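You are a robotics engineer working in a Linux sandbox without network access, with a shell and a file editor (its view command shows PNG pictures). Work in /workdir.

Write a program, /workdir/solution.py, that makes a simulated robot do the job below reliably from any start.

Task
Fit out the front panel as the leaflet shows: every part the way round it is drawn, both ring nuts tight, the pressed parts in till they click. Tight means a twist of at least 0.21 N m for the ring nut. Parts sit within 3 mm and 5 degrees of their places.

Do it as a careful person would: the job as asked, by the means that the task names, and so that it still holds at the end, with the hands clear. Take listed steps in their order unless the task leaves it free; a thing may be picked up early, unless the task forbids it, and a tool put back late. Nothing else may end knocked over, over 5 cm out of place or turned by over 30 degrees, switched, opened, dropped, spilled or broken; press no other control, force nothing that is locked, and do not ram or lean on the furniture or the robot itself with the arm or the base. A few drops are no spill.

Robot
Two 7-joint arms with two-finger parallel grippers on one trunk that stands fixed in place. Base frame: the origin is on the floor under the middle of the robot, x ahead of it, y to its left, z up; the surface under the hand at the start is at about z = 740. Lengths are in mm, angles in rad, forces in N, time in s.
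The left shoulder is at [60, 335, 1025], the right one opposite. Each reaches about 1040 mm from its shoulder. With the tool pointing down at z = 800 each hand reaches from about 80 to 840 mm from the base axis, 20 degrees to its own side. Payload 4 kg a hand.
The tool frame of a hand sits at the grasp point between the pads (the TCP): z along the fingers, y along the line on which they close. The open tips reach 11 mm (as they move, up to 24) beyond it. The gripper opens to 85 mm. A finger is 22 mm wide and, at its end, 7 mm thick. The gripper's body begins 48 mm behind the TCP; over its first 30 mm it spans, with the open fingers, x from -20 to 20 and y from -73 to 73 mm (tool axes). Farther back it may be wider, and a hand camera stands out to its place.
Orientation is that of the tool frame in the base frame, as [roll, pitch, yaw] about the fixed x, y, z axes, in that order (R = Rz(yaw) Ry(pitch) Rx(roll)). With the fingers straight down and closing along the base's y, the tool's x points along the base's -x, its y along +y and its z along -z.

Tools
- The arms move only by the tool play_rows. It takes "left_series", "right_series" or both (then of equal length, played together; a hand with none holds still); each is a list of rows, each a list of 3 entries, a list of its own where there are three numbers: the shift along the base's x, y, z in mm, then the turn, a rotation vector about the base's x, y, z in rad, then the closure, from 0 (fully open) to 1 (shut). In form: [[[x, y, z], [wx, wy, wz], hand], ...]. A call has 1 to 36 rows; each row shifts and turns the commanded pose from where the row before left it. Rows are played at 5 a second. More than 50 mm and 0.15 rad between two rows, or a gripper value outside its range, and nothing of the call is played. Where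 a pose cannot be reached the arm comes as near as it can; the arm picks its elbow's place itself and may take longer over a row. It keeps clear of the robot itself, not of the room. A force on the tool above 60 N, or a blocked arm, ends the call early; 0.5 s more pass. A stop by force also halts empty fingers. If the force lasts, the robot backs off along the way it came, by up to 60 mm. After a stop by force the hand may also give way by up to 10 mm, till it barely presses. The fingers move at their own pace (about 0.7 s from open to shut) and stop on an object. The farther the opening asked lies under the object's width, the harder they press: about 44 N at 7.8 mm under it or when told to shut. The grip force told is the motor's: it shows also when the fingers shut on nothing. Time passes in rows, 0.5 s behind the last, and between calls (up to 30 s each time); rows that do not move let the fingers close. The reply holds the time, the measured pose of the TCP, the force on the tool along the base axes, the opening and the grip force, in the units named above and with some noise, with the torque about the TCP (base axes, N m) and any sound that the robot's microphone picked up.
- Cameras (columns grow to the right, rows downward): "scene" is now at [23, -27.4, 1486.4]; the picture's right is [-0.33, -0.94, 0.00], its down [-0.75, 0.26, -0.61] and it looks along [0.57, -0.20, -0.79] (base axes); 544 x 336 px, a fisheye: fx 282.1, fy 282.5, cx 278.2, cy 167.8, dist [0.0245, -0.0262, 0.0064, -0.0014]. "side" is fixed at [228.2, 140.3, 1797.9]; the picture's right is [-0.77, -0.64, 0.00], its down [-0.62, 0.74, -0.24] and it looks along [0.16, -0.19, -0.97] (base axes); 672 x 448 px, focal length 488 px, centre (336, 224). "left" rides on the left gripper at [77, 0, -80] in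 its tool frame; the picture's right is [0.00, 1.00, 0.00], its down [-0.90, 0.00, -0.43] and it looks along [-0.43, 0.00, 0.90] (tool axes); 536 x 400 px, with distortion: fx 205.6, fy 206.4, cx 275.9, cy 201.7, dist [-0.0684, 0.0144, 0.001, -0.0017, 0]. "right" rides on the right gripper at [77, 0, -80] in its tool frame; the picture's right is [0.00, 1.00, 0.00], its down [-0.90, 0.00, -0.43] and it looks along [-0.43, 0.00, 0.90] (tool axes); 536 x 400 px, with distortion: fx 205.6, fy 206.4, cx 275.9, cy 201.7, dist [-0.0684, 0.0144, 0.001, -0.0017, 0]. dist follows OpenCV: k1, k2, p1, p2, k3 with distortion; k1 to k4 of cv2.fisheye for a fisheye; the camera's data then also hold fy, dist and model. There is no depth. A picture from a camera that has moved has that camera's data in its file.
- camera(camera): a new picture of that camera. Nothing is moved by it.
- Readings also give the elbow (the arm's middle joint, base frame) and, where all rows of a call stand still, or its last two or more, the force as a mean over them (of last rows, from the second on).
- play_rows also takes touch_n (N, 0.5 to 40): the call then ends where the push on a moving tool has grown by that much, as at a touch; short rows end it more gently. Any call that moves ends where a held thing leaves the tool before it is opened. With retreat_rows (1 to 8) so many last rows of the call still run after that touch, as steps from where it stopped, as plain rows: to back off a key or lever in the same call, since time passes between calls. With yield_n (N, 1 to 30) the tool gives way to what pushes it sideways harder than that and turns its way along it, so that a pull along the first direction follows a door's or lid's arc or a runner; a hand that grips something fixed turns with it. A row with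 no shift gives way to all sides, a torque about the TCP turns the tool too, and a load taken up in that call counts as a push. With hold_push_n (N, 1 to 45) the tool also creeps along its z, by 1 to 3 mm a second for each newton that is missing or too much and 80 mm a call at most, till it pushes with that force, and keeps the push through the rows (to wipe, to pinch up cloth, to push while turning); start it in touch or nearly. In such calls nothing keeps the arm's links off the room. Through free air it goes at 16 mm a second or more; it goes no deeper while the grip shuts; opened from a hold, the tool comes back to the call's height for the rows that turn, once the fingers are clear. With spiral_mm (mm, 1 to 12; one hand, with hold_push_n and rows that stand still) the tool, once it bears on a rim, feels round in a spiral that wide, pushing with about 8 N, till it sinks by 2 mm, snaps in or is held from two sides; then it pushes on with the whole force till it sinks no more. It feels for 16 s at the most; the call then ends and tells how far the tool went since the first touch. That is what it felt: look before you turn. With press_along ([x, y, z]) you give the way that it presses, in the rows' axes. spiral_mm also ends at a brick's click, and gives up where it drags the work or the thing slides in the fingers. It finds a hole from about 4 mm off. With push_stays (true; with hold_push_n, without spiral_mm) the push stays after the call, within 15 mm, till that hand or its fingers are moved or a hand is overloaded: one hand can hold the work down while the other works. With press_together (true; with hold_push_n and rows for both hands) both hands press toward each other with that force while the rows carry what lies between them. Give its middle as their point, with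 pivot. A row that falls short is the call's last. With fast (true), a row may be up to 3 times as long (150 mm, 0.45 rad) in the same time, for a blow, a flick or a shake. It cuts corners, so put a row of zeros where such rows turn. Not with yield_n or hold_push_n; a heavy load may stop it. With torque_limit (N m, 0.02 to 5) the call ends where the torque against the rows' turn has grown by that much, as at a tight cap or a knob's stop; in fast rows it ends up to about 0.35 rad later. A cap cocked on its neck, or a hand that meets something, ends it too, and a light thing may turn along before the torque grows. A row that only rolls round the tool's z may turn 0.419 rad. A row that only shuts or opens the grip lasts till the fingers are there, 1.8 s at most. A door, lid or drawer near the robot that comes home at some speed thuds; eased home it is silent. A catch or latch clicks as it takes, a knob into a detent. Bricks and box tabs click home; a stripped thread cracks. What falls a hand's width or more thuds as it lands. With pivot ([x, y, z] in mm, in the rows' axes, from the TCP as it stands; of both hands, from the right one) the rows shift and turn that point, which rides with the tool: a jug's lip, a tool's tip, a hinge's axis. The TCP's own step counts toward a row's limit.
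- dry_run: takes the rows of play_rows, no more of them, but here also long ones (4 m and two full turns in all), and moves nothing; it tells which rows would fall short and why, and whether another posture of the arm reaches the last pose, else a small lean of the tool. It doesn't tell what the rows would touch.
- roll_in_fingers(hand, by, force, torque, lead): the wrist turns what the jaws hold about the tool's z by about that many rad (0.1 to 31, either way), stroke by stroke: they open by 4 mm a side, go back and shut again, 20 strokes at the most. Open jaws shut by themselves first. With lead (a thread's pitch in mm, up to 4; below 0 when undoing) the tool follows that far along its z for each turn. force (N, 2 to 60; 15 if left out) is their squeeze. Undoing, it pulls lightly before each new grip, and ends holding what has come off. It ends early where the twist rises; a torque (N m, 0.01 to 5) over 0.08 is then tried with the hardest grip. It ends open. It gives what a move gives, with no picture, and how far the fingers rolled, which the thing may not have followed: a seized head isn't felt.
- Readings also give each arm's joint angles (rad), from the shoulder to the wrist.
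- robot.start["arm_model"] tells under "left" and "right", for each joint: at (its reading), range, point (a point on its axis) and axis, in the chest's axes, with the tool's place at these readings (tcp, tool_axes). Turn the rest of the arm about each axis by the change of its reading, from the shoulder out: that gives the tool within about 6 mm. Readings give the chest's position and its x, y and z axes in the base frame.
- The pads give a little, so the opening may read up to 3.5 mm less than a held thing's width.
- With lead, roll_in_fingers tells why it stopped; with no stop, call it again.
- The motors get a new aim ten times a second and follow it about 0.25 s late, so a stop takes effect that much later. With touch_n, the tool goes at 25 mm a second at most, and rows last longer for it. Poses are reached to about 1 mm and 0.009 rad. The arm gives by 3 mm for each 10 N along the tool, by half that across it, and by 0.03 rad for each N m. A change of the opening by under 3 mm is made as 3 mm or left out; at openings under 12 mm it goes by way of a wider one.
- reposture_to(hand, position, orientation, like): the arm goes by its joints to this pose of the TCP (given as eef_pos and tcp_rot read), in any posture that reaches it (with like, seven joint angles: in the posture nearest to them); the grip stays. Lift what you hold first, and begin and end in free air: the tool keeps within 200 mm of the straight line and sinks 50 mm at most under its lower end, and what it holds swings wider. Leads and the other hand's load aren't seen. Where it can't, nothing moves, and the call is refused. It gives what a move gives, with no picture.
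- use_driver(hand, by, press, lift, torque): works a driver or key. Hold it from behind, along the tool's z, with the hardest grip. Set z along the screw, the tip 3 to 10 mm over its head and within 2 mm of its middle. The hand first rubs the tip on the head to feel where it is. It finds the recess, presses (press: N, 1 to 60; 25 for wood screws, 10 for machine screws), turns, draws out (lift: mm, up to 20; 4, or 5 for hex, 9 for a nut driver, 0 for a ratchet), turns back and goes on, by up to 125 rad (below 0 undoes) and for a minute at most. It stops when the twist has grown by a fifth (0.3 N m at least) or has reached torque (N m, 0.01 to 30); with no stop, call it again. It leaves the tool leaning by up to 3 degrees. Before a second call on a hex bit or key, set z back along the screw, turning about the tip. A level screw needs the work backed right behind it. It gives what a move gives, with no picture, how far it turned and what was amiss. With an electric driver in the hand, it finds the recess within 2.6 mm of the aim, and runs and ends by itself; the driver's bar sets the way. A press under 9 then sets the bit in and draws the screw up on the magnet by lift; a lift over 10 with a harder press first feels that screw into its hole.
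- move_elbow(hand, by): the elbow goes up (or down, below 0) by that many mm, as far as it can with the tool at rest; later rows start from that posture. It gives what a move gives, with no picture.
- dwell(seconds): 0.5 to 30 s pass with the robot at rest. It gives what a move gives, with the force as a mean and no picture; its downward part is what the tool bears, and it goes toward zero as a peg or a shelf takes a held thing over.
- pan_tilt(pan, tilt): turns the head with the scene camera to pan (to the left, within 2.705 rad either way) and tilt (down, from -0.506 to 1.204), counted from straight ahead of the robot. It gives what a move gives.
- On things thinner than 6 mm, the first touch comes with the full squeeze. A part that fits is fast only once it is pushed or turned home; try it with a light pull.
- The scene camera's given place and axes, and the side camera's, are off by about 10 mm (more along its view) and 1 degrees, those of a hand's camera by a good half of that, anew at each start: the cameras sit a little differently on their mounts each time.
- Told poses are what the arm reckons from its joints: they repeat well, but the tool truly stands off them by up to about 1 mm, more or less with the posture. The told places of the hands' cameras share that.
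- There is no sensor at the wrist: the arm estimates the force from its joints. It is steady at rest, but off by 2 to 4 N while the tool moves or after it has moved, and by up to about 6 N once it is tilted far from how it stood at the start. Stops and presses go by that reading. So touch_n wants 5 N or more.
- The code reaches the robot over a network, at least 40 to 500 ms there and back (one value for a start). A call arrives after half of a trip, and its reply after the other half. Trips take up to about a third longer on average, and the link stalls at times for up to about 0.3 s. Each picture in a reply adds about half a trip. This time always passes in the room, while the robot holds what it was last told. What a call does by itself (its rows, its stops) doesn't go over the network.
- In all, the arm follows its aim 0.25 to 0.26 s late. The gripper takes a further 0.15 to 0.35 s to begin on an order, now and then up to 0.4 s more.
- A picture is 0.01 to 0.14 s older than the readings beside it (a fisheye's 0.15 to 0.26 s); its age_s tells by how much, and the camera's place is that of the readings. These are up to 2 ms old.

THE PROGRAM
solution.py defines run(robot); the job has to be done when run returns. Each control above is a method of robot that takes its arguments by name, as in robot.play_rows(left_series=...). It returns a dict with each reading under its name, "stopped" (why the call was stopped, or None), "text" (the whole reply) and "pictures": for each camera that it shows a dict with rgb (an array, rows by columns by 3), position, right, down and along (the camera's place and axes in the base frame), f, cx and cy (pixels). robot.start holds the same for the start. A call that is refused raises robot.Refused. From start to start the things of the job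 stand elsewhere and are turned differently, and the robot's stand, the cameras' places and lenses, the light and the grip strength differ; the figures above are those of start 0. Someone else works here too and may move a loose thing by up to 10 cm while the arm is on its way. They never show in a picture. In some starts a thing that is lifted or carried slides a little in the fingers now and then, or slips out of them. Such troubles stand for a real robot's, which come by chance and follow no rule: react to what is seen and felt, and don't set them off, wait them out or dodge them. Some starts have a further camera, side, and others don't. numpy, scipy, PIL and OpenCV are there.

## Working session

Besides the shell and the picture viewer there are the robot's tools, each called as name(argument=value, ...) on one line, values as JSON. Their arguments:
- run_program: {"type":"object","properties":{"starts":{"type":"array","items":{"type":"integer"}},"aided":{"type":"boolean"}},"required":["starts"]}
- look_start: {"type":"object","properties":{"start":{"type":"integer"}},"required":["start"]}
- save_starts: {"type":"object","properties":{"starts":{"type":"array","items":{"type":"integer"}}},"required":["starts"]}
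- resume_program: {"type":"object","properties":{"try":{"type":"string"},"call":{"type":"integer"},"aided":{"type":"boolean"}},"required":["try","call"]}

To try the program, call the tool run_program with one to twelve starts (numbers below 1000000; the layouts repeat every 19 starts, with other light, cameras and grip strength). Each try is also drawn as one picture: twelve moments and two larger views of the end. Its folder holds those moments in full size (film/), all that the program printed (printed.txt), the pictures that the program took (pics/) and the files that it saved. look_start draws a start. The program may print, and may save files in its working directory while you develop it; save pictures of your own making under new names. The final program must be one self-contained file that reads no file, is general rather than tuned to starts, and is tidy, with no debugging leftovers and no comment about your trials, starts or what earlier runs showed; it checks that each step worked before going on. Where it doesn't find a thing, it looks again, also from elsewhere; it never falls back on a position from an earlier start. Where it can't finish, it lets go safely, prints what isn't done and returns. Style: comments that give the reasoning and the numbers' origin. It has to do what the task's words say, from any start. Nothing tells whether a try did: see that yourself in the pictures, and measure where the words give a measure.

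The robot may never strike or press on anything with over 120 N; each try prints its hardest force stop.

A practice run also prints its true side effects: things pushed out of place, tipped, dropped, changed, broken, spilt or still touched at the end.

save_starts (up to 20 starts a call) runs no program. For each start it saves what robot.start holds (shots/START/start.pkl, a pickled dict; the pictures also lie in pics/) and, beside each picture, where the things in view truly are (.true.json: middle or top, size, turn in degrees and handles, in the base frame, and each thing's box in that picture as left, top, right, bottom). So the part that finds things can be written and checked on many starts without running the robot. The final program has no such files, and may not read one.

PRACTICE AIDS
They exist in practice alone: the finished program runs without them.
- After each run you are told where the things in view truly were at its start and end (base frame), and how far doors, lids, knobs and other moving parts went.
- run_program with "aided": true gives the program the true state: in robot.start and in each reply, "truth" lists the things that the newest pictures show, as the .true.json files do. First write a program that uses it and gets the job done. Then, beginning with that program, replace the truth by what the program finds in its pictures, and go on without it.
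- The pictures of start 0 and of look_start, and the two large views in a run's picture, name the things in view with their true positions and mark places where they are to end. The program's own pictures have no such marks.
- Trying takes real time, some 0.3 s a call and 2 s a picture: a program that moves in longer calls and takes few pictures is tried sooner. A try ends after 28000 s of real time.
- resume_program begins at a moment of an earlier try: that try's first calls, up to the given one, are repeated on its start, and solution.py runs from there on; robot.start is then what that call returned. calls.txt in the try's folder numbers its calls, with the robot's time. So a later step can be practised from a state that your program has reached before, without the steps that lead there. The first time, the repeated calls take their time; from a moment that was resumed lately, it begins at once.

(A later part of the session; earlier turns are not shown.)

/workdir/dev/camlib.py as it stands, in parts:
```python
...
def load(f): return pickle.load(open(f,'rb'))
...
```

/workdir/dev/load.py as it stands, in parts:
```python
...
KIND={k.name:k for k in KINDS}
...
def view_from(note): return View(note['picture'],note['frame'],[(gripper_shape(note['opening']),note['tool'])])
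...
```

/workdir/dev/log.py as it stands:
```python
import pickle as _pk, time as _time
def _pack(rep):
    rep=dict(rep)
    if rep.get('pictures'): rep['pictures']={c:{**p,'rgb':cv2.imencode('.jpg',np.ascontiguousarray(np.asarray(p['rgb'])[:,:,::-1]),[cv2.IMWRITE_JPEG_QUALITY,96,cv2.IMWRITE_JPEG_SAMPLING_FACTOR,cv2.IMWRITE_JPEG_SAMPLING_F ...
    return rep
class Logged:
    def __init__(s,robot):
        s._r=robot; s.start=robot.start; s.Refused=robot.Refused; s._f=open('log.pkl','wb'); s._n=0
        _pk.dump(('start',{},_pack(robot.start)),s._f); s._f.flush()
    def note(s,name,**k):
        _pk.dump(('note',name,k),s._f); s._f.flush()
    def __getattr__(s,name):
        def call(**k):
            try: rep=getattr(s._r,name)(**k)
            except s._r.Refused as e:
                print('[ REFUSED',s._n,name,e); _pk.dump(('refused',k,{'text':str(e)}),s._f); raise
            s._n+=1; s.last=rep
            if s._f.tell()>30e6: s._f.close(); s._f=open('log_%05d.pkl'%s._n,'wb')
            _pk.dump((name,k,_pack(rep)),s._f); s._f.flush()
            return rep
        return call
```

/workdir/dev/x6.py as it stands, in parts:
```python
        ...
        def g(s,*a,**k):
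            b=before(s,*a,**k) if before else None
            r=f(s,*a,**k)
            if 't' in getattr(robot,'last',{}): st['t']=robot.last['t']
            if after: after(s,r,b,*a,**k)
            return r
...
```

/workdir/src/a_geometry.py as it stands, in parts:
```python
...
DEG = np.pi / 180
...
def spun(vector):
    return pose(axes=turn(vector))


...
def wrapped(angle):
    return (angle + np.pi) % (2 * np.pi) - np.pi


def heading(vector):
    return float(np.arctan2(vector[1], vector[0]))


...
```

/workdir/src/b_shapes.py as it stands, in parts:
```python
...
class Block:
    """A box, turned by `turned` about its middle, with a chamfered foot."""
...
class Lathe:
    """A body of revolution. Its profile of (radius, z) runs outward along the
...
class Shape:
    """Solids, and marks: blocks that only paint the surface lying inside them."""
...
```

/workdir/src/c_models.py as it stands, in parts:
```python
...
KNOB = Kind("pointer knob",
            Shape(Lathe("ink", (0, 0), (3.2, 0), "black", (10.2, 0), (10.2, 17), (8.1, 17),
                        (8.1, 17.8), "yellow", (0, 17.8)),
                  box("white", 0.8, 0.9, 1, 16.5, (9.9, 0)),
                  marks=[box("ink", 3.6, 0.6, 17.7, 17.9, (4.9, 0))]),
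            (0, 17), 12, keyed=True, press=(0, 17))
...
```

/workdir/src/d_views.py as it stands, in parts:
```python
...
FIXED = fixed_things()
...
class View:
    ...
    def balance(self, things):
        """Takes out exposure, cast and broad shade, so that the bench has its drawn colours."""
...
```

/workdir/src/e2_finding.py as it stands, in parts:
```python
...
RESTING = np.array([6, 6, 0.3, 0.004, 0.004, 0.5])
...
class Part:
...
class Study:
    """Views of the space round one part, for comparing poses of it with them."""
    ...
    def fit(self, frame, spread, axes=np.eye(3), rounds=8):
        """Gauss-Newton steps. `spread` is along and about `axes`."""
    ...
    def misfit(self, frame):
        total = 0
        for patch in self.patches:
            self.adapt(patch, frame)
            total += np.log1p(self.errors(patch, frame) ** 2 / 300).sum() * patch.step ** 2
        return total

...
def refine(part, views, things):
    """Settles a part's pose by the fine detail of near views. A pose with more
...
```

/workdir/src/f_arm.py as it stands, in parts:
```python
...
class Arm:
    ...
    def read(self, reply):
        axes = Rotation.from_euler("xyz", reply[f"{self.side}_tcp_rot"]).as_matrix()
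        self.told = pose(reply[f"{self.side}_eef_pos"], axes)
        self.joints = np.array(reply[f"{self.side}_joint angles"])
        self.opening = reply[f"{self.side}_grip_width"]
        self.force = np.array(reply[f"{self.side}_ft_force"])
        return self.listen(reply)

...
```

View /workdir/v/a.png

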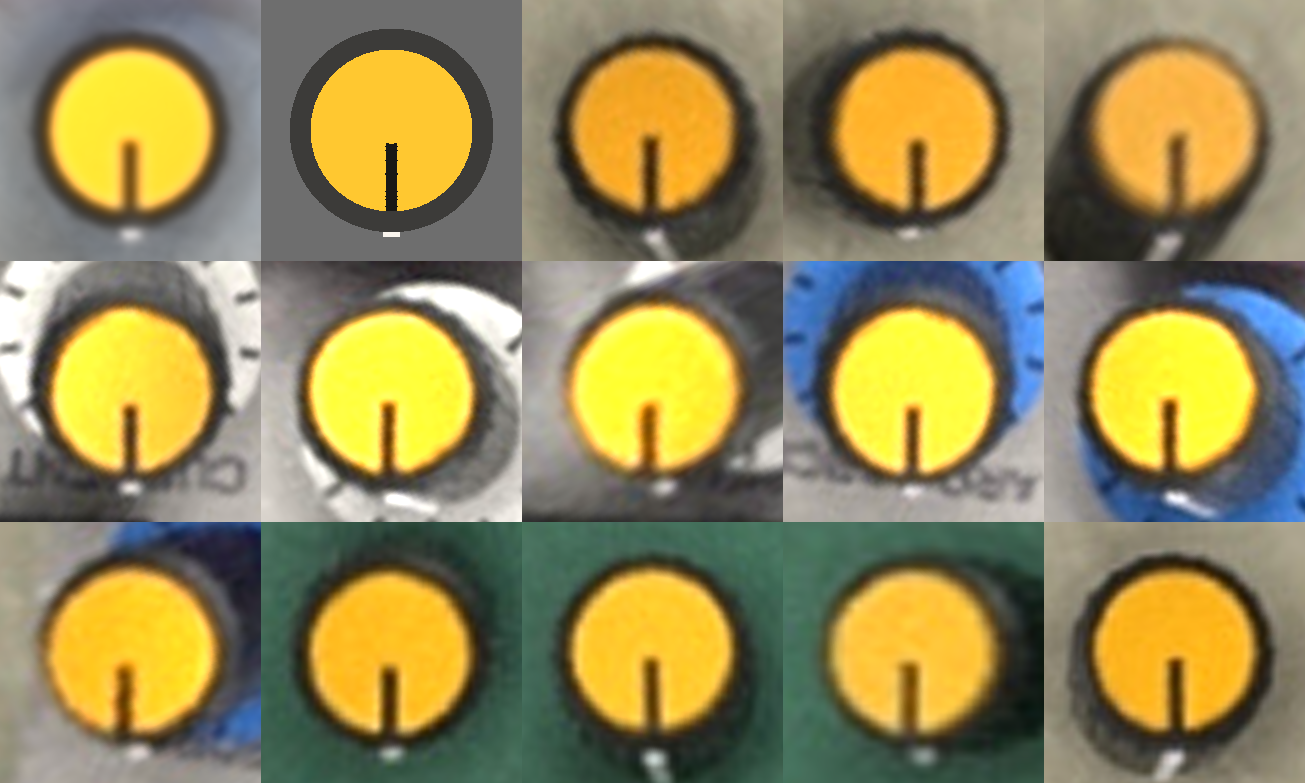

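```bash
cd /workdir && cat > dev/t31.py <<'EOF'
exec(open('dev/load.py').read())
K=pickle.load(open('dev/knobs0.pkl','rb'))+pickle.load(open('dev/knobs1.pkl','rb')); cases=[]
for o in K[int(sys.argv[1])::5]:
    things=FIXED+[(KIND[n].shape,f) for n,f in o['others']]; views=[view_from(n) for n in o['notes']]
    p=Part(KNOB,o['frame'])
    if p.tilt>.1: continue
    for v in views: v.balance(things+[(KNOB.shape,p.frame)])
    refine(p,views,things); e=wrapped(heading(p.frame[:,0])-o['yaw']*DEG); p.frame=p.frame@spun(-Z*e)
    cases+=[(Study(p,[v],things,True),p.frame,o['yaw']) for v in views]
del K
def shape(H=17,Y_=17.8,rib=18.6,R=10.2,r=8.1,w=.6,x0=1.3,x1=8.5,wx=10.7,wz=16.5,ww=.9):
    return Shape(Lathe("ink",(0,0),(3.2,0),"black",(R,0),(R,H),(r,H),"yellow",(r,Y_),(0,Y_)),Block("white",(9,-ww,1),(wx,ww,wz)),Block("ink",(x0,-w,H),(x1,w,rib)))
def trial(**k):
    sh=shape(**k); m=0; E=[]
    for st,f,yaw in cases:
        st.shape=sh; g=st.fit(f,RESTING,rounds=6); m+=st.misfit(g); E.append(wrapped(heading(g[:,0])-yaw*DEG)/DEG)
    print(k,'misfit %.0f'%m,'mean %.2f sd %.2f'%(np.mean(E),np.std(E)),'triple sd %.2f'%np.reshape(E,(-1,3)).mean(1).std(),flush=True)
for k in eval(sys.argv[2]): trial(**k)
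EOF
export OMP_NUM_THREADS=1; python dev/t31.py 0 "[dict(rib=r) for r in (17.85,18.2,18.5,18.8,19.2)]" > v/o1.txt & python dev/t31.py 0 "[dict(rib=r+.7,Y_=r) for r in (17.1,17.4,18.2)]+[dict(H=16,Y_=17,rib=17.7),dict(H=16,Y_=16.4,rib=17.1)]" > v/o2.txt; wait; cat v/o1.txt v/o2.txt
```

```text
{'rib': 17.85} misfit 15775 mean 0.22 sd 2.16 triple sd 1.05
{'rib': 18.2} misfit 15614 mean 0.13 sd 1.72 triple sd 0.84
{'rib': 18.5} misfit 15507 mean 0.11 sd 1.33 triple sd 0.68
{'rib': 18.8} misfit 15443 mean 0.13 sd 0.94 triple sd 0.52
{'rib': 19.2} misfit 15393 mean 0.09 sd 0.66 triple sd 0.42
{'rib': 17.8, 'Y_': 17.1} misfit 16329 mean 0.13 sd 1.70 triple sd 0.84
{'rib': 18.099999999999998, 'Y_': 17.4} misfit 15891 mean 0.11 sd 1.57 triple sd 0.74
{'rib': 18.9, 'Y_': 18.2} misfit 15593 mean 0.11 sd 1.19 triple sd 0.66
{'H': 16, 'Y_': 17, 'rib': 17.7} misfit 15347 mean -0.08 sd 0.84 triple sd 0.55
{'H': 16, 'Y_': 16.4, 'rib': 17.1} misfit 16909 mean -0.05 sd 1.05 triple sd 0.47
```

```bash
cd /workdir && ls src dev | head -100 && wc -l src/*.py && cat mkx.sh && cat src/c_models.py
```

```text
dev:
ba.py
ba0.pkl
base.py
cal.pkl
calls.py
camlib.py
dims.py
ed.py
found0.pkl
found1.pkl
found12.pkl
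found13.pkl
found15.pkl
found17.pkl
found18.pkl
found2.pkl
found3.pkl
found5.pkl
found6.pkl
found8.pkl
found9.pkl
kin.py
knobs0.pkl
knobs1.pkl
load.py
log.py
models0.py
t1.py
t10.py
t11.py
t12.py
t13.py
t14.py
t15.py
t16.py
t17.py
t18.py
t19.py
t2.py
t20.py
t21.py
t22.py
t23.py
t24.py
t25.py
t26.py
t27.py
t28.py
t29.py
t3.py
t30.py
t31.py
t4.py
t5.py
t6.py
t7.py
t8.py
t9.py
x1.py
x2.py
x3.py
x4.py
x5.py
x6.py
xarm.py

src:
a_geometry.py
b_shapes.py
c_models.py
d_views.py
e1_relief.py
e2_finding.py
f_arm.py
g_plans.py
h_job.py
   81 src/a_geometry.py
  159 src/b_shapes.py
  181 src/c_models.py
  187 src/d_views.py
   71 src/e1_relief.py
  294 src/e2_finding.py
  264 src/f_arm.py
  243 src/g_plans.py
  471 src/h_job.py
 1951 total
cat src/*.py dev/log.py dev/$1.py > solution.py; echo "SKIP=${2:-None}" >> solution.py; python -m py_compile solution.py && echo built


# --------------------------------------------------------------------------
# The bench and the parts. Sizes are measured from hand-camera pictures. A
# part's frame lies in its foot, and has the bench's axes once it is fitted.
# --------------------------------------------------------------------------
TABLE, PLATE, SOCKET_TOP = -15.0, 28.0, 48.0  # heights over the board
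WALL = -620.0  # y of the wall that the table stands against
LEAFLET_FOOT, LEAFLET_HALF, LEAFLET_LEAN = 166, 212, 55 * DEG
# Cut-outs of the plate as (x, y, half length, half width).
LOUVRE_WINDOW, METER_WINDOW, SWITCH_WINDOW = (
    (-10, 0, 23.4, 53.4), (80, 22, 13.4, 22.9), (40, 0, 9.9, 6.8))


def box(paint, half_x, half_y, low, high, at=(0, 0), **options):
    return Block(paint, (at[0] - half_x, at[1] - half_y, low),
                 (at[0] + half_x, at[1] + half_y, high), **options)


def walls(paint, half_x, half_y, wall, low, high):
    return ([Block(paint, (s * half_x, -half_y - wall, low),
                   (s * (half_x + wall), half_y + wall, high)) for s in (1, -1)]
            + [Block(paint, (-half_x, s * half_y, low),
                     (half_x, s * (half_y + wall), high)) for s in (1, -1)])


def fixed_things():
    table = Shape(Block("table", (-190, WALL, -45), (450, 600, TABLE)),
                  Block("board", (-185, -320, TABLE), (370, 320, 0)),
                  marks=[box("shade", 104, 64, -1, 1)])
    leaflet = Shape(Block("unknown", (0, -LEAFLET_HALF, -6), (325, LEAFLET_HALF, 0)))
    things = [(leaflet, pose(X * LEAFLET_FOOT, turn(-Y * LEAFLET_LEAN))), (table, pose())]
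    # The plate in strips along x, each either whole or beside a cut-out.
    strips, start = [], -110
    for x, y, half_x, half_y in (LOUVRE_WINDOW, SWITCH_WINDOW, METER_WINDOW, (106, 0, 4, 12)):
        strips += [Block("plate", (start, -70, PLATE - 1.5), (x - half_x, 70, PLATE))]
        strips += [Block("plate", (x - half_x, y + s * half_y, PLATE - 1.5),
                         (x + half_x, s * 70, PLATE)) for s in (1, -1)]
        start = x + half_x
    holes = [box("shade", 3.8, 3.8, PLATE - 1, PLATE + 1, (80, y)) for y in (-26, -52)]
    things.append((Shape(*strips, marks=holes), pose()))
    socket = Shape(Lathe("brass", (0, 0), (8, 0), (8, 19), (7.3, 20), (4.8, 20),
                         (4.8, 8), "shade", (0, 8)))
    shaft = Shape(Lathe("steel", (0, 0), (4.5, 0), (4.5, 7), (3, 7), (3, 20), (0, 20)))
    for s in (1, -1):
        things += [(socket, pose((-72, s * 40, PLATE))), (shaft, pose((40, s * 42, PLATE))),
                   (Shape(box("jig", 4, 6, 0, 30)), pose((s * 114.5, 0, 0))),
                   (Shape(box("jig", 6, 4, 0, 30)), pose((0, s * 74.5, 0)))]
        for t in (1, -1):
            things.append((Shape(Block("jig", (s * 94, t * 70.5, 0), (s * 119, t * 79, 30)),
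                                 Block("jig", (s * 110.5, t * 54, 0), (s * 119, t * 79, 30)),
                                 Block("jig", (s * 94, t * 54, 0), (s * 111, t * 71, 25))),
                           pose()))
    # The holders left of the plate: place, half the pocket, height.
    for x, y, half_x, half_y, high in ((-10, 165, 13.4, 22.9, 19), (-10, 250, 9.9, 6.8, 16),
                                       (-85, 140, 4.1, 4.1, 17), (-85, 190, 4.1, 4.1, 17),
                                       (-85, 240, 4.8, 4.8, 12), (-85, 290, 4.8, 4.8, 12)):
        holder = Shape(box("shade", half_x, half_y, 0, 0.1), *walls("jig", half_x, half_y, 5, 0, high),
                       marks=[box("shade", half_x + 0.1, half_y + 0.1, 0, high - 4)])
        things.append((holder, pose((x, y, 0))))
    return things


class Kind:
    """A sort of part.

    head: the heights between which it is widest, and so is gripped.
    entry: how high over its final place it meets its hole or pin.
    proud: how high it rests there until it is pressed or screwed home.
    keyed: whether its turn about its own axis matters.
    press: the opening and height at which fingertips press it home, if so.
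    rests: the directions in the part that can point up when it lies loose.
    """

    def __init__(self, name, shape, head, entry, proud=1, keyed=False, press=None, rests=(Z, -Z, X)):
        self.name, self.shape, self.head = name, shape, head
        self.entry, self.proud, self.keyed, self.press = entry, proud, keyed, press
        self.rests = [unit(np.array(up, float)) for up in rests]
        self.round = isinstance(shape.solids[0], Lathe)
        self.half = -shape.low[:2]

    def lying(self, axes, spot):
        """Its pose with these axes, touching a surface, its middle over a spot on that."""
        height = ((self.shape.middle - self.shape.points) @ axes[2]).max()
        return pose(spot + Z * height - axes @ self.shape.middle, axes)

    def resting(self, up, yaw, spot):
        ahead = unit(np.cross(up, X if abs(up[0]) < 0.7 else Y))
        return self.lying(turn(Z * yaw) @ np.array([ahead, np.cross(up, ahead), up]), spot)


def ring(paint, inner, outer, high, marks=()):
    # The dark in its bore is drawn as a disc, 1 mm up so that the floor never hides it.
    return Shape(Lathe(paint, (inner, 1), (inner, 0), (outer, 0), (outer, high), (inner, high),
                       (inner, 1), "shade", (0, 1)), marks=marks)


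def scale_ring(paint):
    # Eleven ticks 27 degrees apart; the middle and end ones are longer.
    ticks = []
    for index in range(-5, 6):
        half, angle = (1.9 if index % 5 == 0 else 1.2), index * 27 * DEG
        ticks.append(box("ink", half, 0.45, 7.9, 8.1, turned=Z * angle,
                         at=(15.6 - half) * np.array([np.cos(angle), np.sin(angle)])))
    return Kind(f"{paint} scale ring", ring(paint, 4.8, 16, 8, ticks), (0, 8), 20,
                keyed=True, press=(15, 8))


def lamp(paint):
    shape = Shape(Lathe("black", (0, 0), (2.6, 0), (3.7, 2.7), (3.7, 15), (6.5, 15), (6.5, 19),
                        paint, (6.4, 24.8), (5.1, 27.2), (3.5, 28), (0, 28)))
    return Kind(f"{paint} lamp", shape, (15, 26), 15, press=(0, 28))


BLACK_RING, RED_RING = (
    Kind(f"{paint} insulating ring", ring(paint, 8.5, 15, 9), (0, 9), 20, 0, rests=(Z, X))
    for paint in ("black", "red"))
NUT = Kind("ring nut", ring("brass", 8.5, 14, 10), (0, 10), 11, 4, rests=(Z, X))
CAP = Kind("dust cap", Shape(Lathe("grey", (0, 0), (3.3, 0), (4.5, 2.5), (4.5, 10), (8, 10),
                                   (8, 21), (0, 21))), (10, 21), 10, press=(0, 21))
LOUVRE = Kind("vent louvre",
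              Shape(*walls("magenta", 21, 51, 7, 6.5, 20), box("slats", 23, 53, 0, 17),
                    marks=[box("white", 2.3, 14, 19.9, 20.1, (24.7, 0))]),
              (8, 20), 6.5, keyed=True, press=(42, 20), rests=(Z, -Z, X, -X))
SWITCH = Kind("rocker switch",
              Shape(box("black", 9.5, 6.4, 0, 14, chamfer=(1.2, 2.5)),
                    box("black", 10.5, 7.3, 14, 23),
                    box("red", 8.2, 5, 20, 25.1, turned=-Y * 0.2),
                    marks=[box("white", 2.5, 0.8, 25, 28, (3.8, 0))]),
              (14, 23), 14, keyed=True, press=(11, 23),
              rests=(Z, (-0.17, 0, -1), (0, 1, 0.08), (0, -1, 0.08), (1, 0, 0.08), (-1, 0, 0.08)))
METER = Kind("current meter",
             Shape(box("black", 13, 22.5, 0, 17, chamfer=(1.2, 2.5)),
                   box("black", 14.4, 24, 17, 27),
                   marks=[box("white", 1.8, 20.2, 26.9, 27.1, (-11.4, 0)),
                          box("display", 9, 20.2, 26.9, 27.1, (1.8, 0)),
                          box("unknown", 3.8, 14.5, 26.9, 27.1, (1.7, 0))]),
             (17, 27), 17, keyed=True, press=(0, 27),
             rests=(Z, -Z, (1, 0, 0.1), (-1, 0, 0.1), (0, 1, 0.1), (0, -1, 0.1)))
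GREEN_LAMP, YELLOW_LAMP = lamp("green"), lamp("yellow")
WHITE_SCALE, BLUE_SCALE = scale_ring("white"), scale_ring("blue")
KNOB = Kind("pointer knob",
            Shape(Lathe("ink", (0, 0), (3.2, 0), "black", (10.2, 0), (10.2, 17), (8.1, 17),
                        (8.1, 17.8), "yellow", (0, 17.8)),
                  box("white", 0.8, 0.9, 1, 16.5, (9.9, 0)),
                  marks=[box("ink", 3.6, 0.6, 17.7, 17.9, (4.9, 0))]),
            (0, 17), 12, keyed=True, press=(0, 17))

# The leaflet's steps in their order, with the place of each part's foot.
STEPS = [(BLACK_RING, (-72, 40, 28)), (RED_RING, (-72, -40, 28)),
         (NUT, (-72, 40, 37)), (NUT, (-72, -40, 37)),
         (CAP, (-72, 40, 38)), (CAP, (-72, -40, 38)),
         (LOUVRE, (-10, 0, 21.5)), (SWITCH, (40, 0, 14)), (METER, (80, 22, 11)),
         (GREEN_LAMP, (80, -26, 13)), (YELLOW_LAMP, (80, -52, 13)),
         (WHITE_SCALE, (40, 42, 28)), (BLUE_SCALE, (40, -42, 28)),
         (KNOB, (40, 42, 36)), (KNOB, (40, -42, 36))]
KINDS = list(dict.fromkeys(kind for kind, _ in STEPS))


def floor_at(points):
    """Height of the table, the board or the plate at these places."""
    x, y = np.moveaxis(abs(np.asarray(points)[..., :2]), -1, 0)
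    return np.where((x < 110) & (y < 70), PLATE, np.where(y < 320, 0.0, TABLE))


def tip_reach(opening):
    """How far the fingertips stand beyond the TCP: they swing on 55 mm links."""
    return np.sqrt(55 ** 2 - ((opening - 13) / 2) ** 2) - 30.6


def gripper_shape(opening):
    """The hand in its tool frame: pads, their backs, knuckles, links, body, camera."""
    tip, gap = tip_reach(opening), opening / 2
    finger = (((-11, gap, tip - 38), (11, gap + 7.5, tip)),
              ((-8, gap + 7.5, tip - 40), (8, gap + 13.5, tip - 5.5)),
              ((-16, gap, tip - 60), (16, gap + 32, tip - 36)),
              ((-20, min(gap, 22), -80), (20, gap * 0.3 + 61, tip - 55)))
    blocks = [np.multiply(block, (1, side, 1)) for block in finger for side in (1, -1)]
    blocks += [((-39, -45, -330), (39, 45, -63)), ((-56, -25, -118), (-39, 25, -74)),
               ((39, -22, -112), (97, 22, -81)), ((39, -48, -175), (78, 48, -140))]
    return Shape(*(Block("unknown", *block) for block in blocks))
```

```bash
cd /workdir && cat src/h_job.py | head -420
```

```text
# --------------------------------------------------------------------------
# The job.
# --------------------------------------------------------------------------
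class Job:
    def __init__(self, robot):
        self.robot = robot
        self.arms = [Arm(robot, "left"), Arm(robot, "right")]
        self.loose, self.fitted = [], []
        self.busy = None  # the arm that is over the bench
        self.held = None  # the move under way
        self.surveys = self.clicks_before = 0

    def parts(self, *without):
        return [(part.kind.shape, part.frame) for part in self.fitted + self.loose if part not in without]

    def things(self, *without):
        return FIXED + self.parts(*without)

    def relief(self, *without):
        return Relief(self.parts(*without), BARE)

    # ---- Getting about ----

    def travel(self, arm, goal, work=None, load=np.zeros((0, 3))):
        """Takes the hand over everything to `goal`, in a posture that suits the
        pose `work` below it. `load` holds a carried part's points in tool axes."""
        if self.busy not in (None, arm):
            self.park(self.busy)
        self.busy = arm
        points = np.vstack([*hand_points(round(arm.opening)), load])
        try:
            arm.cross(goal, goal if work is None else work, points, self.relief())
        except NoWay:
            arm.cross(arm.home, arm.home, points, self.relief())
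            arm.cross(goal, goal if work is None else work, points, self.relief())

    def park(self, arm):
        self.busy = arm
        self.travel(arm, arm.home)
        self.busy = None

    # ---- Finding the bench ----

    def find_bench(self):
        """Places the bench to about 3 cm by the head's camera."""
        # The search starts within reach ahead, on the 15 mm board on the table at z = 740.
        guess = pose((480, 0, 755))
        for pan, tilt in ((0, 1.0), (0.4, 0.9), (-0.4, 0.9), (0, 0.7)):
            self.robot.pan_tilt(pan=pan, tilt=tilt)
            picture = self.robot.camera(camera="scene")["pictures"]["scene"]
            view = View(picture, inverse(guess) @ camera_pose(picture))
            agreement, middle, yaw = match_bench(view, 200, np.arange(-5, 6) * 4 * DEG)
            if agreement > 0.55:
                for arm in self.arms:
                    arm.bench = guess @ pose(middle * (1, 1, 0), turn(Z * yaw))
                return
        raise Trouble("the bench is not in sight")

    def calibrate(self, arm):
        """Finds the bench as this arm reckons it, and how its camera sits. Views
        from all round tell the two apart; a touch on the plate gives the height."""
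        arm.grip(OPEN)
        views, tools = [], []
        for yaw, side, height in ((90, 0, 160), (150, 100, 120), (210, -100, 160),
                                  (270, 0, 110), (330, -100, 160), (30, 100, 120)):
            axes = pointing_down(yaw * DEG * arm.sign)
            tool = pose((0, side * arm.sign, height) - 35 * axes[:, 0], axes)
            if arm.strain(tool, 0) < np.inf:
                self.travel(arm, tool)
                views.append(arm.look())
                tools.append(arm.told)
        first = arm.bench

        def place(values):
            arm.bench = first @ pose(values[:3], turn(Z * values[3]))
            arm.mount = pose(values[4:7], turn(values[7:]))
            for view, told in zip(views, tools):
                view.frame = inverse(arm.bench) @ camera_pose(view.picture) @ arm.mount
                view.hand = [(view.hand[0][0], inverse(arm.bench) @ told)]

        def errors(values):
            place(values)
            off = [view.pixels(Z * PLATE) - pixel for view, pixel in zip(views, middles)]
            return np.r_[np.ravel(off) / 2, values / spread]

        # The task gives the cameras' errors: 6 mm and 0.6 degrees.
        spread = np.array([30, 30, 4, 0.04, 6, 6, 6, 0.011, 0.011, 0.011])
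        middles = [view.pixels(match_bench(view, 60)[1]) for view in views]
        values = least_squares(errors, 0 * spread, x_scale=spread, loss="soft_l1").x
        values, count = fit_to_plate(views, FIXED, place, values, spread, (10, 6, 3, 2))
        if len(views) < 3 or count < 60 * len(views):
            raise Trouble("the plate is not clearly seen")
        # Between the two sockets the plate is bare.
        arm.grip(0)
        spot = np.array([-72, 0, PLATE + tip_reach(0)])
        touch = min((pose(spot, pointing_down(yaw)) for yaw in (0, np.pi)), key=arm.strain)
        self.travel(arm, raised(touch, 45), touch)
        arm.line(raised(touch, 16))
        if not arm.feel(raised(touch, -18)):
            raise Trouble("the plate is not where it is seen")
        first, spread[2] = raised(first, values[2] + arm.tool[2, 3] - spot[2]), 0.01
        arm.slide(Z * 50)
        arm.grip(OPEN)
        values[2] = 0
        fit_to_plate(views, FIXED, place, values, spread, (10, 6, 3, 2, 2))
        arm.calibrated = arm.bench

    # ---- Looking for parts ----

    def look(self, arm, over_plate=False):
        """A picture. Over the plate it also sets right the millimetre by which
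        the arm's reckoning is off in its present posture."""
        arm.bench = arm.calibrated
        view, things = arm.look(), self.things()
        view.balance(things)
        if over_plate:
            if self.held:
                things = things + [(self.held.part.kind.shape, arm.tool @ inverse(self.held.grasp))]
            frame, (hand, tool) = view.frame, view.hand[0]

            def place(values):
                error = nudged(pose(), values, frame[:3, 3])
                view.frame, view.hand = error @ frame, [(hand, error @ tool)]
                arm.bench = arm.calibrated @ inverse(error)

            spread = np.repeat([0.5, 0.002], 3)
            if fit_to_plate([view], things, place, 0 * spread, spread, (5, 3, 2))[1] < 25:
                place(0 * spread)
        return view

    def viewpoint(self, arm, spot, height, offsets):
        """The cost of, and the poses for, views that have a spot at these places in
        the tool's x and y. Close under the shoulder the hand has to lean."""
        outward = unit((spot - apply(inverse(arm.bench), arm.shoulder)) * (1, 1, 0))
        points, relief, choices = np.vstack(hand_points(OPEN)), self.relief(), []
        for yaw, lean in itertools.product(np.arange(12) * 30 * DEG, (0, 15 * DEG, -15 * DEG)):
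            axes = turn(np.cross(Z, outward) * lean) @ pointing_down(yaw)
            tools = [pose(spot - axes @ (*offset, height), axes) for offset in offsets]
            rise = [max(12 - relief.room(tool, points, 16), 0) for tool in tools]
            tools = [raised(tool, up) for tool, up in zip(tools, rise)]
            cost = (max(arm.strain(tool, 0) for tool in tools) + max(rise) / 50 + 3 * abs(lean)
                    + 0.1 * length(turn_of(tools[0] @ inverse(arm.tool))) + 0.3 * (arm is not self.busy))
            choices.append((cost, tools))
        return min(choices, key=lambda choice: choice[0])

    def views_of(self, spot, height, offsets, arms, over_plate=False):
        (cost, tools), arm = min(((self.viewpoint(arm, spot, height, offsets), arm) for arm in arms),
                                 key=lambda choice: choice[0][0])
        views = []
        for tool in tools if cost < np.inf else []:
            self.travel(arm, tool)
            if arm.opening < OPEN - 3:
                arm.grip(OPEN)
            views.append(self.look(arm, over_plate))
        return views

    def review(self, views, centre, half, doubted=None):
        """Brings the list of loose parts up to date in a region."""
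        for part in [part for part in self.loose if (abs(part.middle - centre)[:2] < half).all()]:
            things = self.things(part)
            seen = best_views(views, part.middle * (1, 1, 0), things)
            if seen and part is not doubted:
                study = Study(part, seen, things, fine=False)
                part.frame = study.fit(part.frame, RESTING, rounds=3)
                part.belief = study.belief(part.frame)
            if part is doubted or part.belief < 0.18:
                self.loose.remove(part)
        missing = Counter(kind for kind, _ in STEPS) - Counter(part.kind for part in self.loose + self.fitted)
        found = find_parts(views, centre, half, self.things(), missing)
        self.loose += sorted(found, key=lambda part: -part.belief)

    def survey(self):
        """Looks over the whole table, each time from other places."""
        aside = 35 * turn(Z * 2.4 * self.surveys) @ X * (self.surveys > 0)
        self.surveys += 1
        views = []
        for arm in sorted(self.arms, key=lambda arm: arm is not self.busy):
            for x, y in ((60, 90), (-40, 90), (-150, 60), (-120, 230), (-120, 380), (60, 380), (60, 230)):
                views += self.views_of(np.array([x, y * arm.sign, 0]) + aside, 150, [(50, 0)], [arm])
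        self.review(views, -10 * X, (176, 480))

    def find(self, kind, seat):
        """A part of this kind, just seen from near: the one handled last, if any."""
        for _ in range(4):
            if not any(part.kind is kind for part in self.loose):
                self.survey()
            if not any(part.kind is kind for part in self.loose):
                # From afar, a dark part in its hole looks like the hole.
                self.loose.append(Part(kind, raised(pose(seat), kind.proud)))
            part = next(part for part in self.loose if part.kind is kind)
            spot = np.r_[part.middle[:2], max(floor_at(part.middle), 0)]
            # Three views 70 mm apart give a part's height to about half a millimetre.
            views = self.views_of(spot, 60, [(65, 35), (65, -35), (5, 0)], self.arms, spot[2] == PLATE)
            if views and length((part.frame[:3, 3] - seat)[:2]) < 5:
                refine(part, views, self.things(part))
                # Here it only has to be told from an empty seat, which scores zero or less.
                if part.belief > 0.07:
                    return part
            self.review(views, spot, 60, doubted=part)
            for part in self.loose:
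                if part.kind is kind and length((part.middle - spot)[:2]) < 30:
                    refine(part, views, self.things(part))
                    self.loose.insert(0, self.loose.pop(self.loose.index(part)))
                    return part
        return None

    # ---- Moving a part ----

    def pick(self, move):
        arm, part = move.arm, move.part
        tool = part.frame @ move.grasp
        back = unit(Z - tool[:3, 1] * tool[2, 1])
        self.travel(arm, pose(back * 40) @ tool, tool)
        arm.grip(move.opening)
        # A last look, with this hand's own camera, in case the part has been moved.
        view = self.look(arm, floor_at(part.middle) == PLATE)
        study = Study(part, [view], self.things(part), fine=True)
        frame = study.fit(part.frame, RESTING * (0.3, 0.3, 0.5, 1, 1, 0.1))
        if (study.belief(frame) < min(0.15, 0.4 * part.belief)
                or length((frame - part.frame) @ (*part.kind.shape.middle, 1)) > 3):
            raise Trouble("the part is no longer where it was")
        part.frame, tool = frame, frame @ move.grasp
        for height, step in ((14, 3), (6, 2), (0, 1.5)):
            if arm.feel(pose(back * height) @ tool, step):
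                arm.slide(back * 0.8)
                break
        if (arm.tool - tool)[2, 3] > 2.8:
            raise Trouble("the fingers met something")
        arm.grip(0)
        if not move.gripped():
            raise Trouble("the fingers did not close on the part as planned")
        self.loose.remove(part)
        self.held, self.clicks_before = move, sum(arm.clicks for arm in self.arms)
        arm.slide(back * 30, step=4)

    def carry(self, move, frame, height):
        """Takes the held part to `height` over a pose."""
        self.travel(move.arm, raised(frame, height) @ move.grasp, frame @ move.grasp,
                    apply(inverse(move.grasp), move.part.kind.shape.points))

    def check_hold(self, move):
        """Sees how the part sits in the fingers."""
        arm, view = move.arm, self.look(move.arm, move.purpose == "fit")
        if arm.opening < 4:
            raise Lost("the fingers are empty")
        if not move.gripped():
            raise Trouble("the part has slid in the fingers")
        if move.hold.exact:
            part = Part(move.part.kind, arm.tool @ inverse(move.grasp))
            study = Study(part, [view], self.things(), fine=True)
            frame = study.fit(part.frame, HELD, arm.tool[:3, :3])
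            move.grasp = inverse(frame) @ arm.tool

    def let_go(self, frame):
        """Opens the fingers just clear of the part, now expected at `frame`, and lifts them away."""
        move, self.held = self.held, None
        move.part.frame = frame
        self.loose.insert(0, move.part)
        move.arm.grip(max(move.hold.width, move.arm.opening) + 2 * RELEASE_GAP)
        move.arm.slide(Z * 35, step=5)

    def set_down(self, move):
        arm = move.arm
        self.carry(move, move.goal, move.drop + 15)
        self.check_hold(move)
        arm.feel(raised(move.goal, move.drop - 3 * (move.drop < 1)) @ move.grasp)
        if (arm.tool @ inverse(move.grasp) - move.goal)[2, 3] > move.drop + 4:
            raise Trouble("something is in the way of the part")
        self.let_go(move.goal)

    def insert(self, move):
        arm, kind = move.arm, move.part.kind

        def height():
            return (arm.tool @ inverse(move.grasp) - move.goal)[2, 3]

        for _ in range(2):
            self.carry(move, move.goal, kind.entry + 11)
            self.check_hold(move)
            # Friction shifts the arm as it starts downward, so the aim is set right
            # in stages. Inside the hole it only sinks, and lets the hole guide it.
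            if not any(arm.feel(raised(move.goal, kind.entry + above) @ move.grasp) for above in (7, 4, 1.5)):
                arm.feel(raised(arm.tool, move.drop - height() - (move.drop < 1)))
            if height() > max(move.drop, kind.proud) + 2:
                arm.pause(3, hold_push_n=10, spiral_mm=4, press_along=(-arm.bench[:3, 2]).tolist())
            if height() < kind.entry - 3.5:
                self.let_go(raised(move.goal, kind.proud))
                return
            arm.slide(Z * 12, step=4)
        raise Trouble("the part does not go in")

    def drag(self, part, arm, tool, stroke):
        """Draws a part along the floor under the fingertips; the pads grip better than the board."""
        self.travel(arm, raised(tool, 45), tool)
        arm.grip(0)
        if arm.feel(raised(tool, 6), step=3) or not arm.feel(raised(tool, -6)):
            raise Trouble("the fingertips did not land on the part")
        arm.pause(3, hold_push_n=8)
        arm.slide(stroke, step=2.5, hold_push_n=8)
        arm.slide(Z * 45, step=8)
        part.frame = pose(stroke) @ part.frame

    def recover(self, trouble):
        """Leaves the hand empty and clear: a part still held goes back where it was,
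        or failing that is set down where it is."""
        arm, move = self.busy, self.held
        if move and not isinstance(trouble, Lost):
            frame = move.part.frame
            with contextlib.suppress(Trouble):
                if length((arm.tool - frame @ move.grasp)[:2, 3]) > 3:
                    arm.slide(Z * 20, step=4)
                    self.carry(move, frame, 30)
            frame = arm.tool @ inverse(move.grasp)
            lowest = apply(frame, move.part.kind.shape.points)[:, 2].min()
            with contextlib.suppress(Trouble):
                arm.feel(raised(arm.tool, floor_at(frame[:3, 3]) - lowest - 2), step=2)
        with contextlib.suppress(Trouble):
            if move:
                self.let_go(Part(move.part.kind, arm.tool @ inverse(move.grasp)).settled())
            elif arm and arm.tool[2, 3] < 100:
                if arm.closure == 1 and arm.opening > 4:
                    arm.grip(arm.opening + 9)
                arm.slide(Z * 40, step=8)

    # ---- Making a part fast ----

    def reach_over(self, part, seat, opening, tips, yaws):
        """Brings the fingers, pointing down, to 8 mm over the height `tips` at a
        seat. Gives the arm and the pose that has the fingertips at that height."""
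        relief, points = self.relief(part), np.vstack(hand_points(opening))
        choices = [(arm, pose((*seat[:2], tips + tip_reach(opening)), pointing_down(yaw * DEG)))
                   for arm in self.arms for yaw in yaws]
        arm, tool = min(choices, key=lambda choice: (
            choice[0].strain(choice[1]) + 0.5 * (choice[0] is not self.busy)
            + 0.1 * length(turn_of(choice[1] @ inverse(choice[0].tool)))
            + 2 * max(2 - relief.room(choice[1], points, 3), 0)))
        self.travel(arm, raised(tool, 45), tool)
        self.look(arm, over_plate=True)
        arm.grip(opening)
        for height, step in ((14, 4), (8, 2)):
            if arm.feel(raised(tool, height + part.frame[2, 3] - seat[2]), step):
                raise Trouble("the fingers met something")
        return arm, tool

    def press(self, part, seat):
        """Presses with the fingertips, a little harder each time, until it clicks."""
        kind = part.kind
        opening, top = kind.press
        # The fingers stand on the long sides of a box's rim.
        yaws = range(0, 360, 30) if kind.round else (0, 180) if kind.half[0] > kind.half[1] else (90, 270)
        arm, tool = self.reach_over(part, seat, opening, seat[2] + top, yaws)
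        # The arm gives 3 mm for 10 N and stops 2 mm late, so the aim lies well under the top.
        if not arm.feel(raised(tool, -8)):
            raise Trouble("the fingers found nothing to press")
        for force in range(10, 50, 5):
            arm.pause(5, hold_push_n=force)
            if self.clicked():
                break
        else:
            # The push's estimate may be 4 N too high.
            arm.slide(-Z * 2.5, step=0.5)
        # Under load the fingertips bend inward and may pinch the part, so they
        # ease off and open before they lift.
        if opening:
            arm.pause(5, hold_push_n=1)
            arm.slide(Z * 1.5)
            arm.grip(opening + 8)
        arm.slide(Z * 55, step=8)
        if not self.clicked():
            raise Trouble("it did not click")

    def clicked(self):
        return sum(arm.clicks for arm in self.arms) > self.clicks_before

    def tighten(self, part, seat):
        """Screws a nut down its last 4 mm of 1.5 mm thread, to 0.35 N m: the task
        asks for 0.21, and the wrist's torque is only an estimate."""
        width = 2 * NUT.half[0]
        # The tips extend as the fingers shut, and stay 2.5 mm clear of the ring.
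        tips = seat[2] + 2.5 + tip_reach(width) - tip_reach(width + 10)
        arm, tool = self.reach_over(part, seat, width + 10, tips, range(0, 360, 30))
        if arm.feel(raised(tool, max(part.frame[2, 3] - seat[2], 0))):
            raise Trouble("the fingers met something")
        tight = False
        for _ in range(4):
            reply = arm.read(self.robot.roll_in_fingers(hand=arm.side, by=31, force=15, torque=0.35, lead=1.5))
            tight = "torque asked for" in reply["text"]
            if tight:
                break
        arm.grip(width + 10)
        arm.slide(Z * 45, step=8)
        return tight

    # ---- The steps ----

    def advance(self, part, seat, failed):
        """Makes the part's next move. With no room for the fingers, it takes away a loose
        neighbour if those are what hinders, or else draws the part into the open."""
        arms = sorted(self.arms, key=lambda arm: arm is not self.busy)
        planner = Planner(arms, self.relief(part), seat, failed)
        move = planner.plan(part)
        if not move and Planner(arms, self.relief(*self.loose), seat, failed).plan(part):
            for other in sorted(self.loose, key=lambda other: length(other.middle - part.middle))[1:]:
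                if not move and length(other.middle - part.middle) < 120:
                    move = Planner(arms, self.relief(other), seat, failed, part).cheapest(other, "shift", False)
        if not move:
            self.drag(part, *planner.way_to_drag(part))
            return
        failed.append((move.arm, move.part.frame @ move.grasp))
        self.pick(move)
        (self.insert if move.purpose == "fit" else self.set_down)(move)
        failed.pop()

    def do_step(self, kind, seat):
        """Looks, does what the part's state calls for, and looks again."""
        failed, tight, last = [], False, "it took too many moves"
        self.clicks_before = sum(arm.clicks for arm in self.arms)
        for _ in range(16):
```

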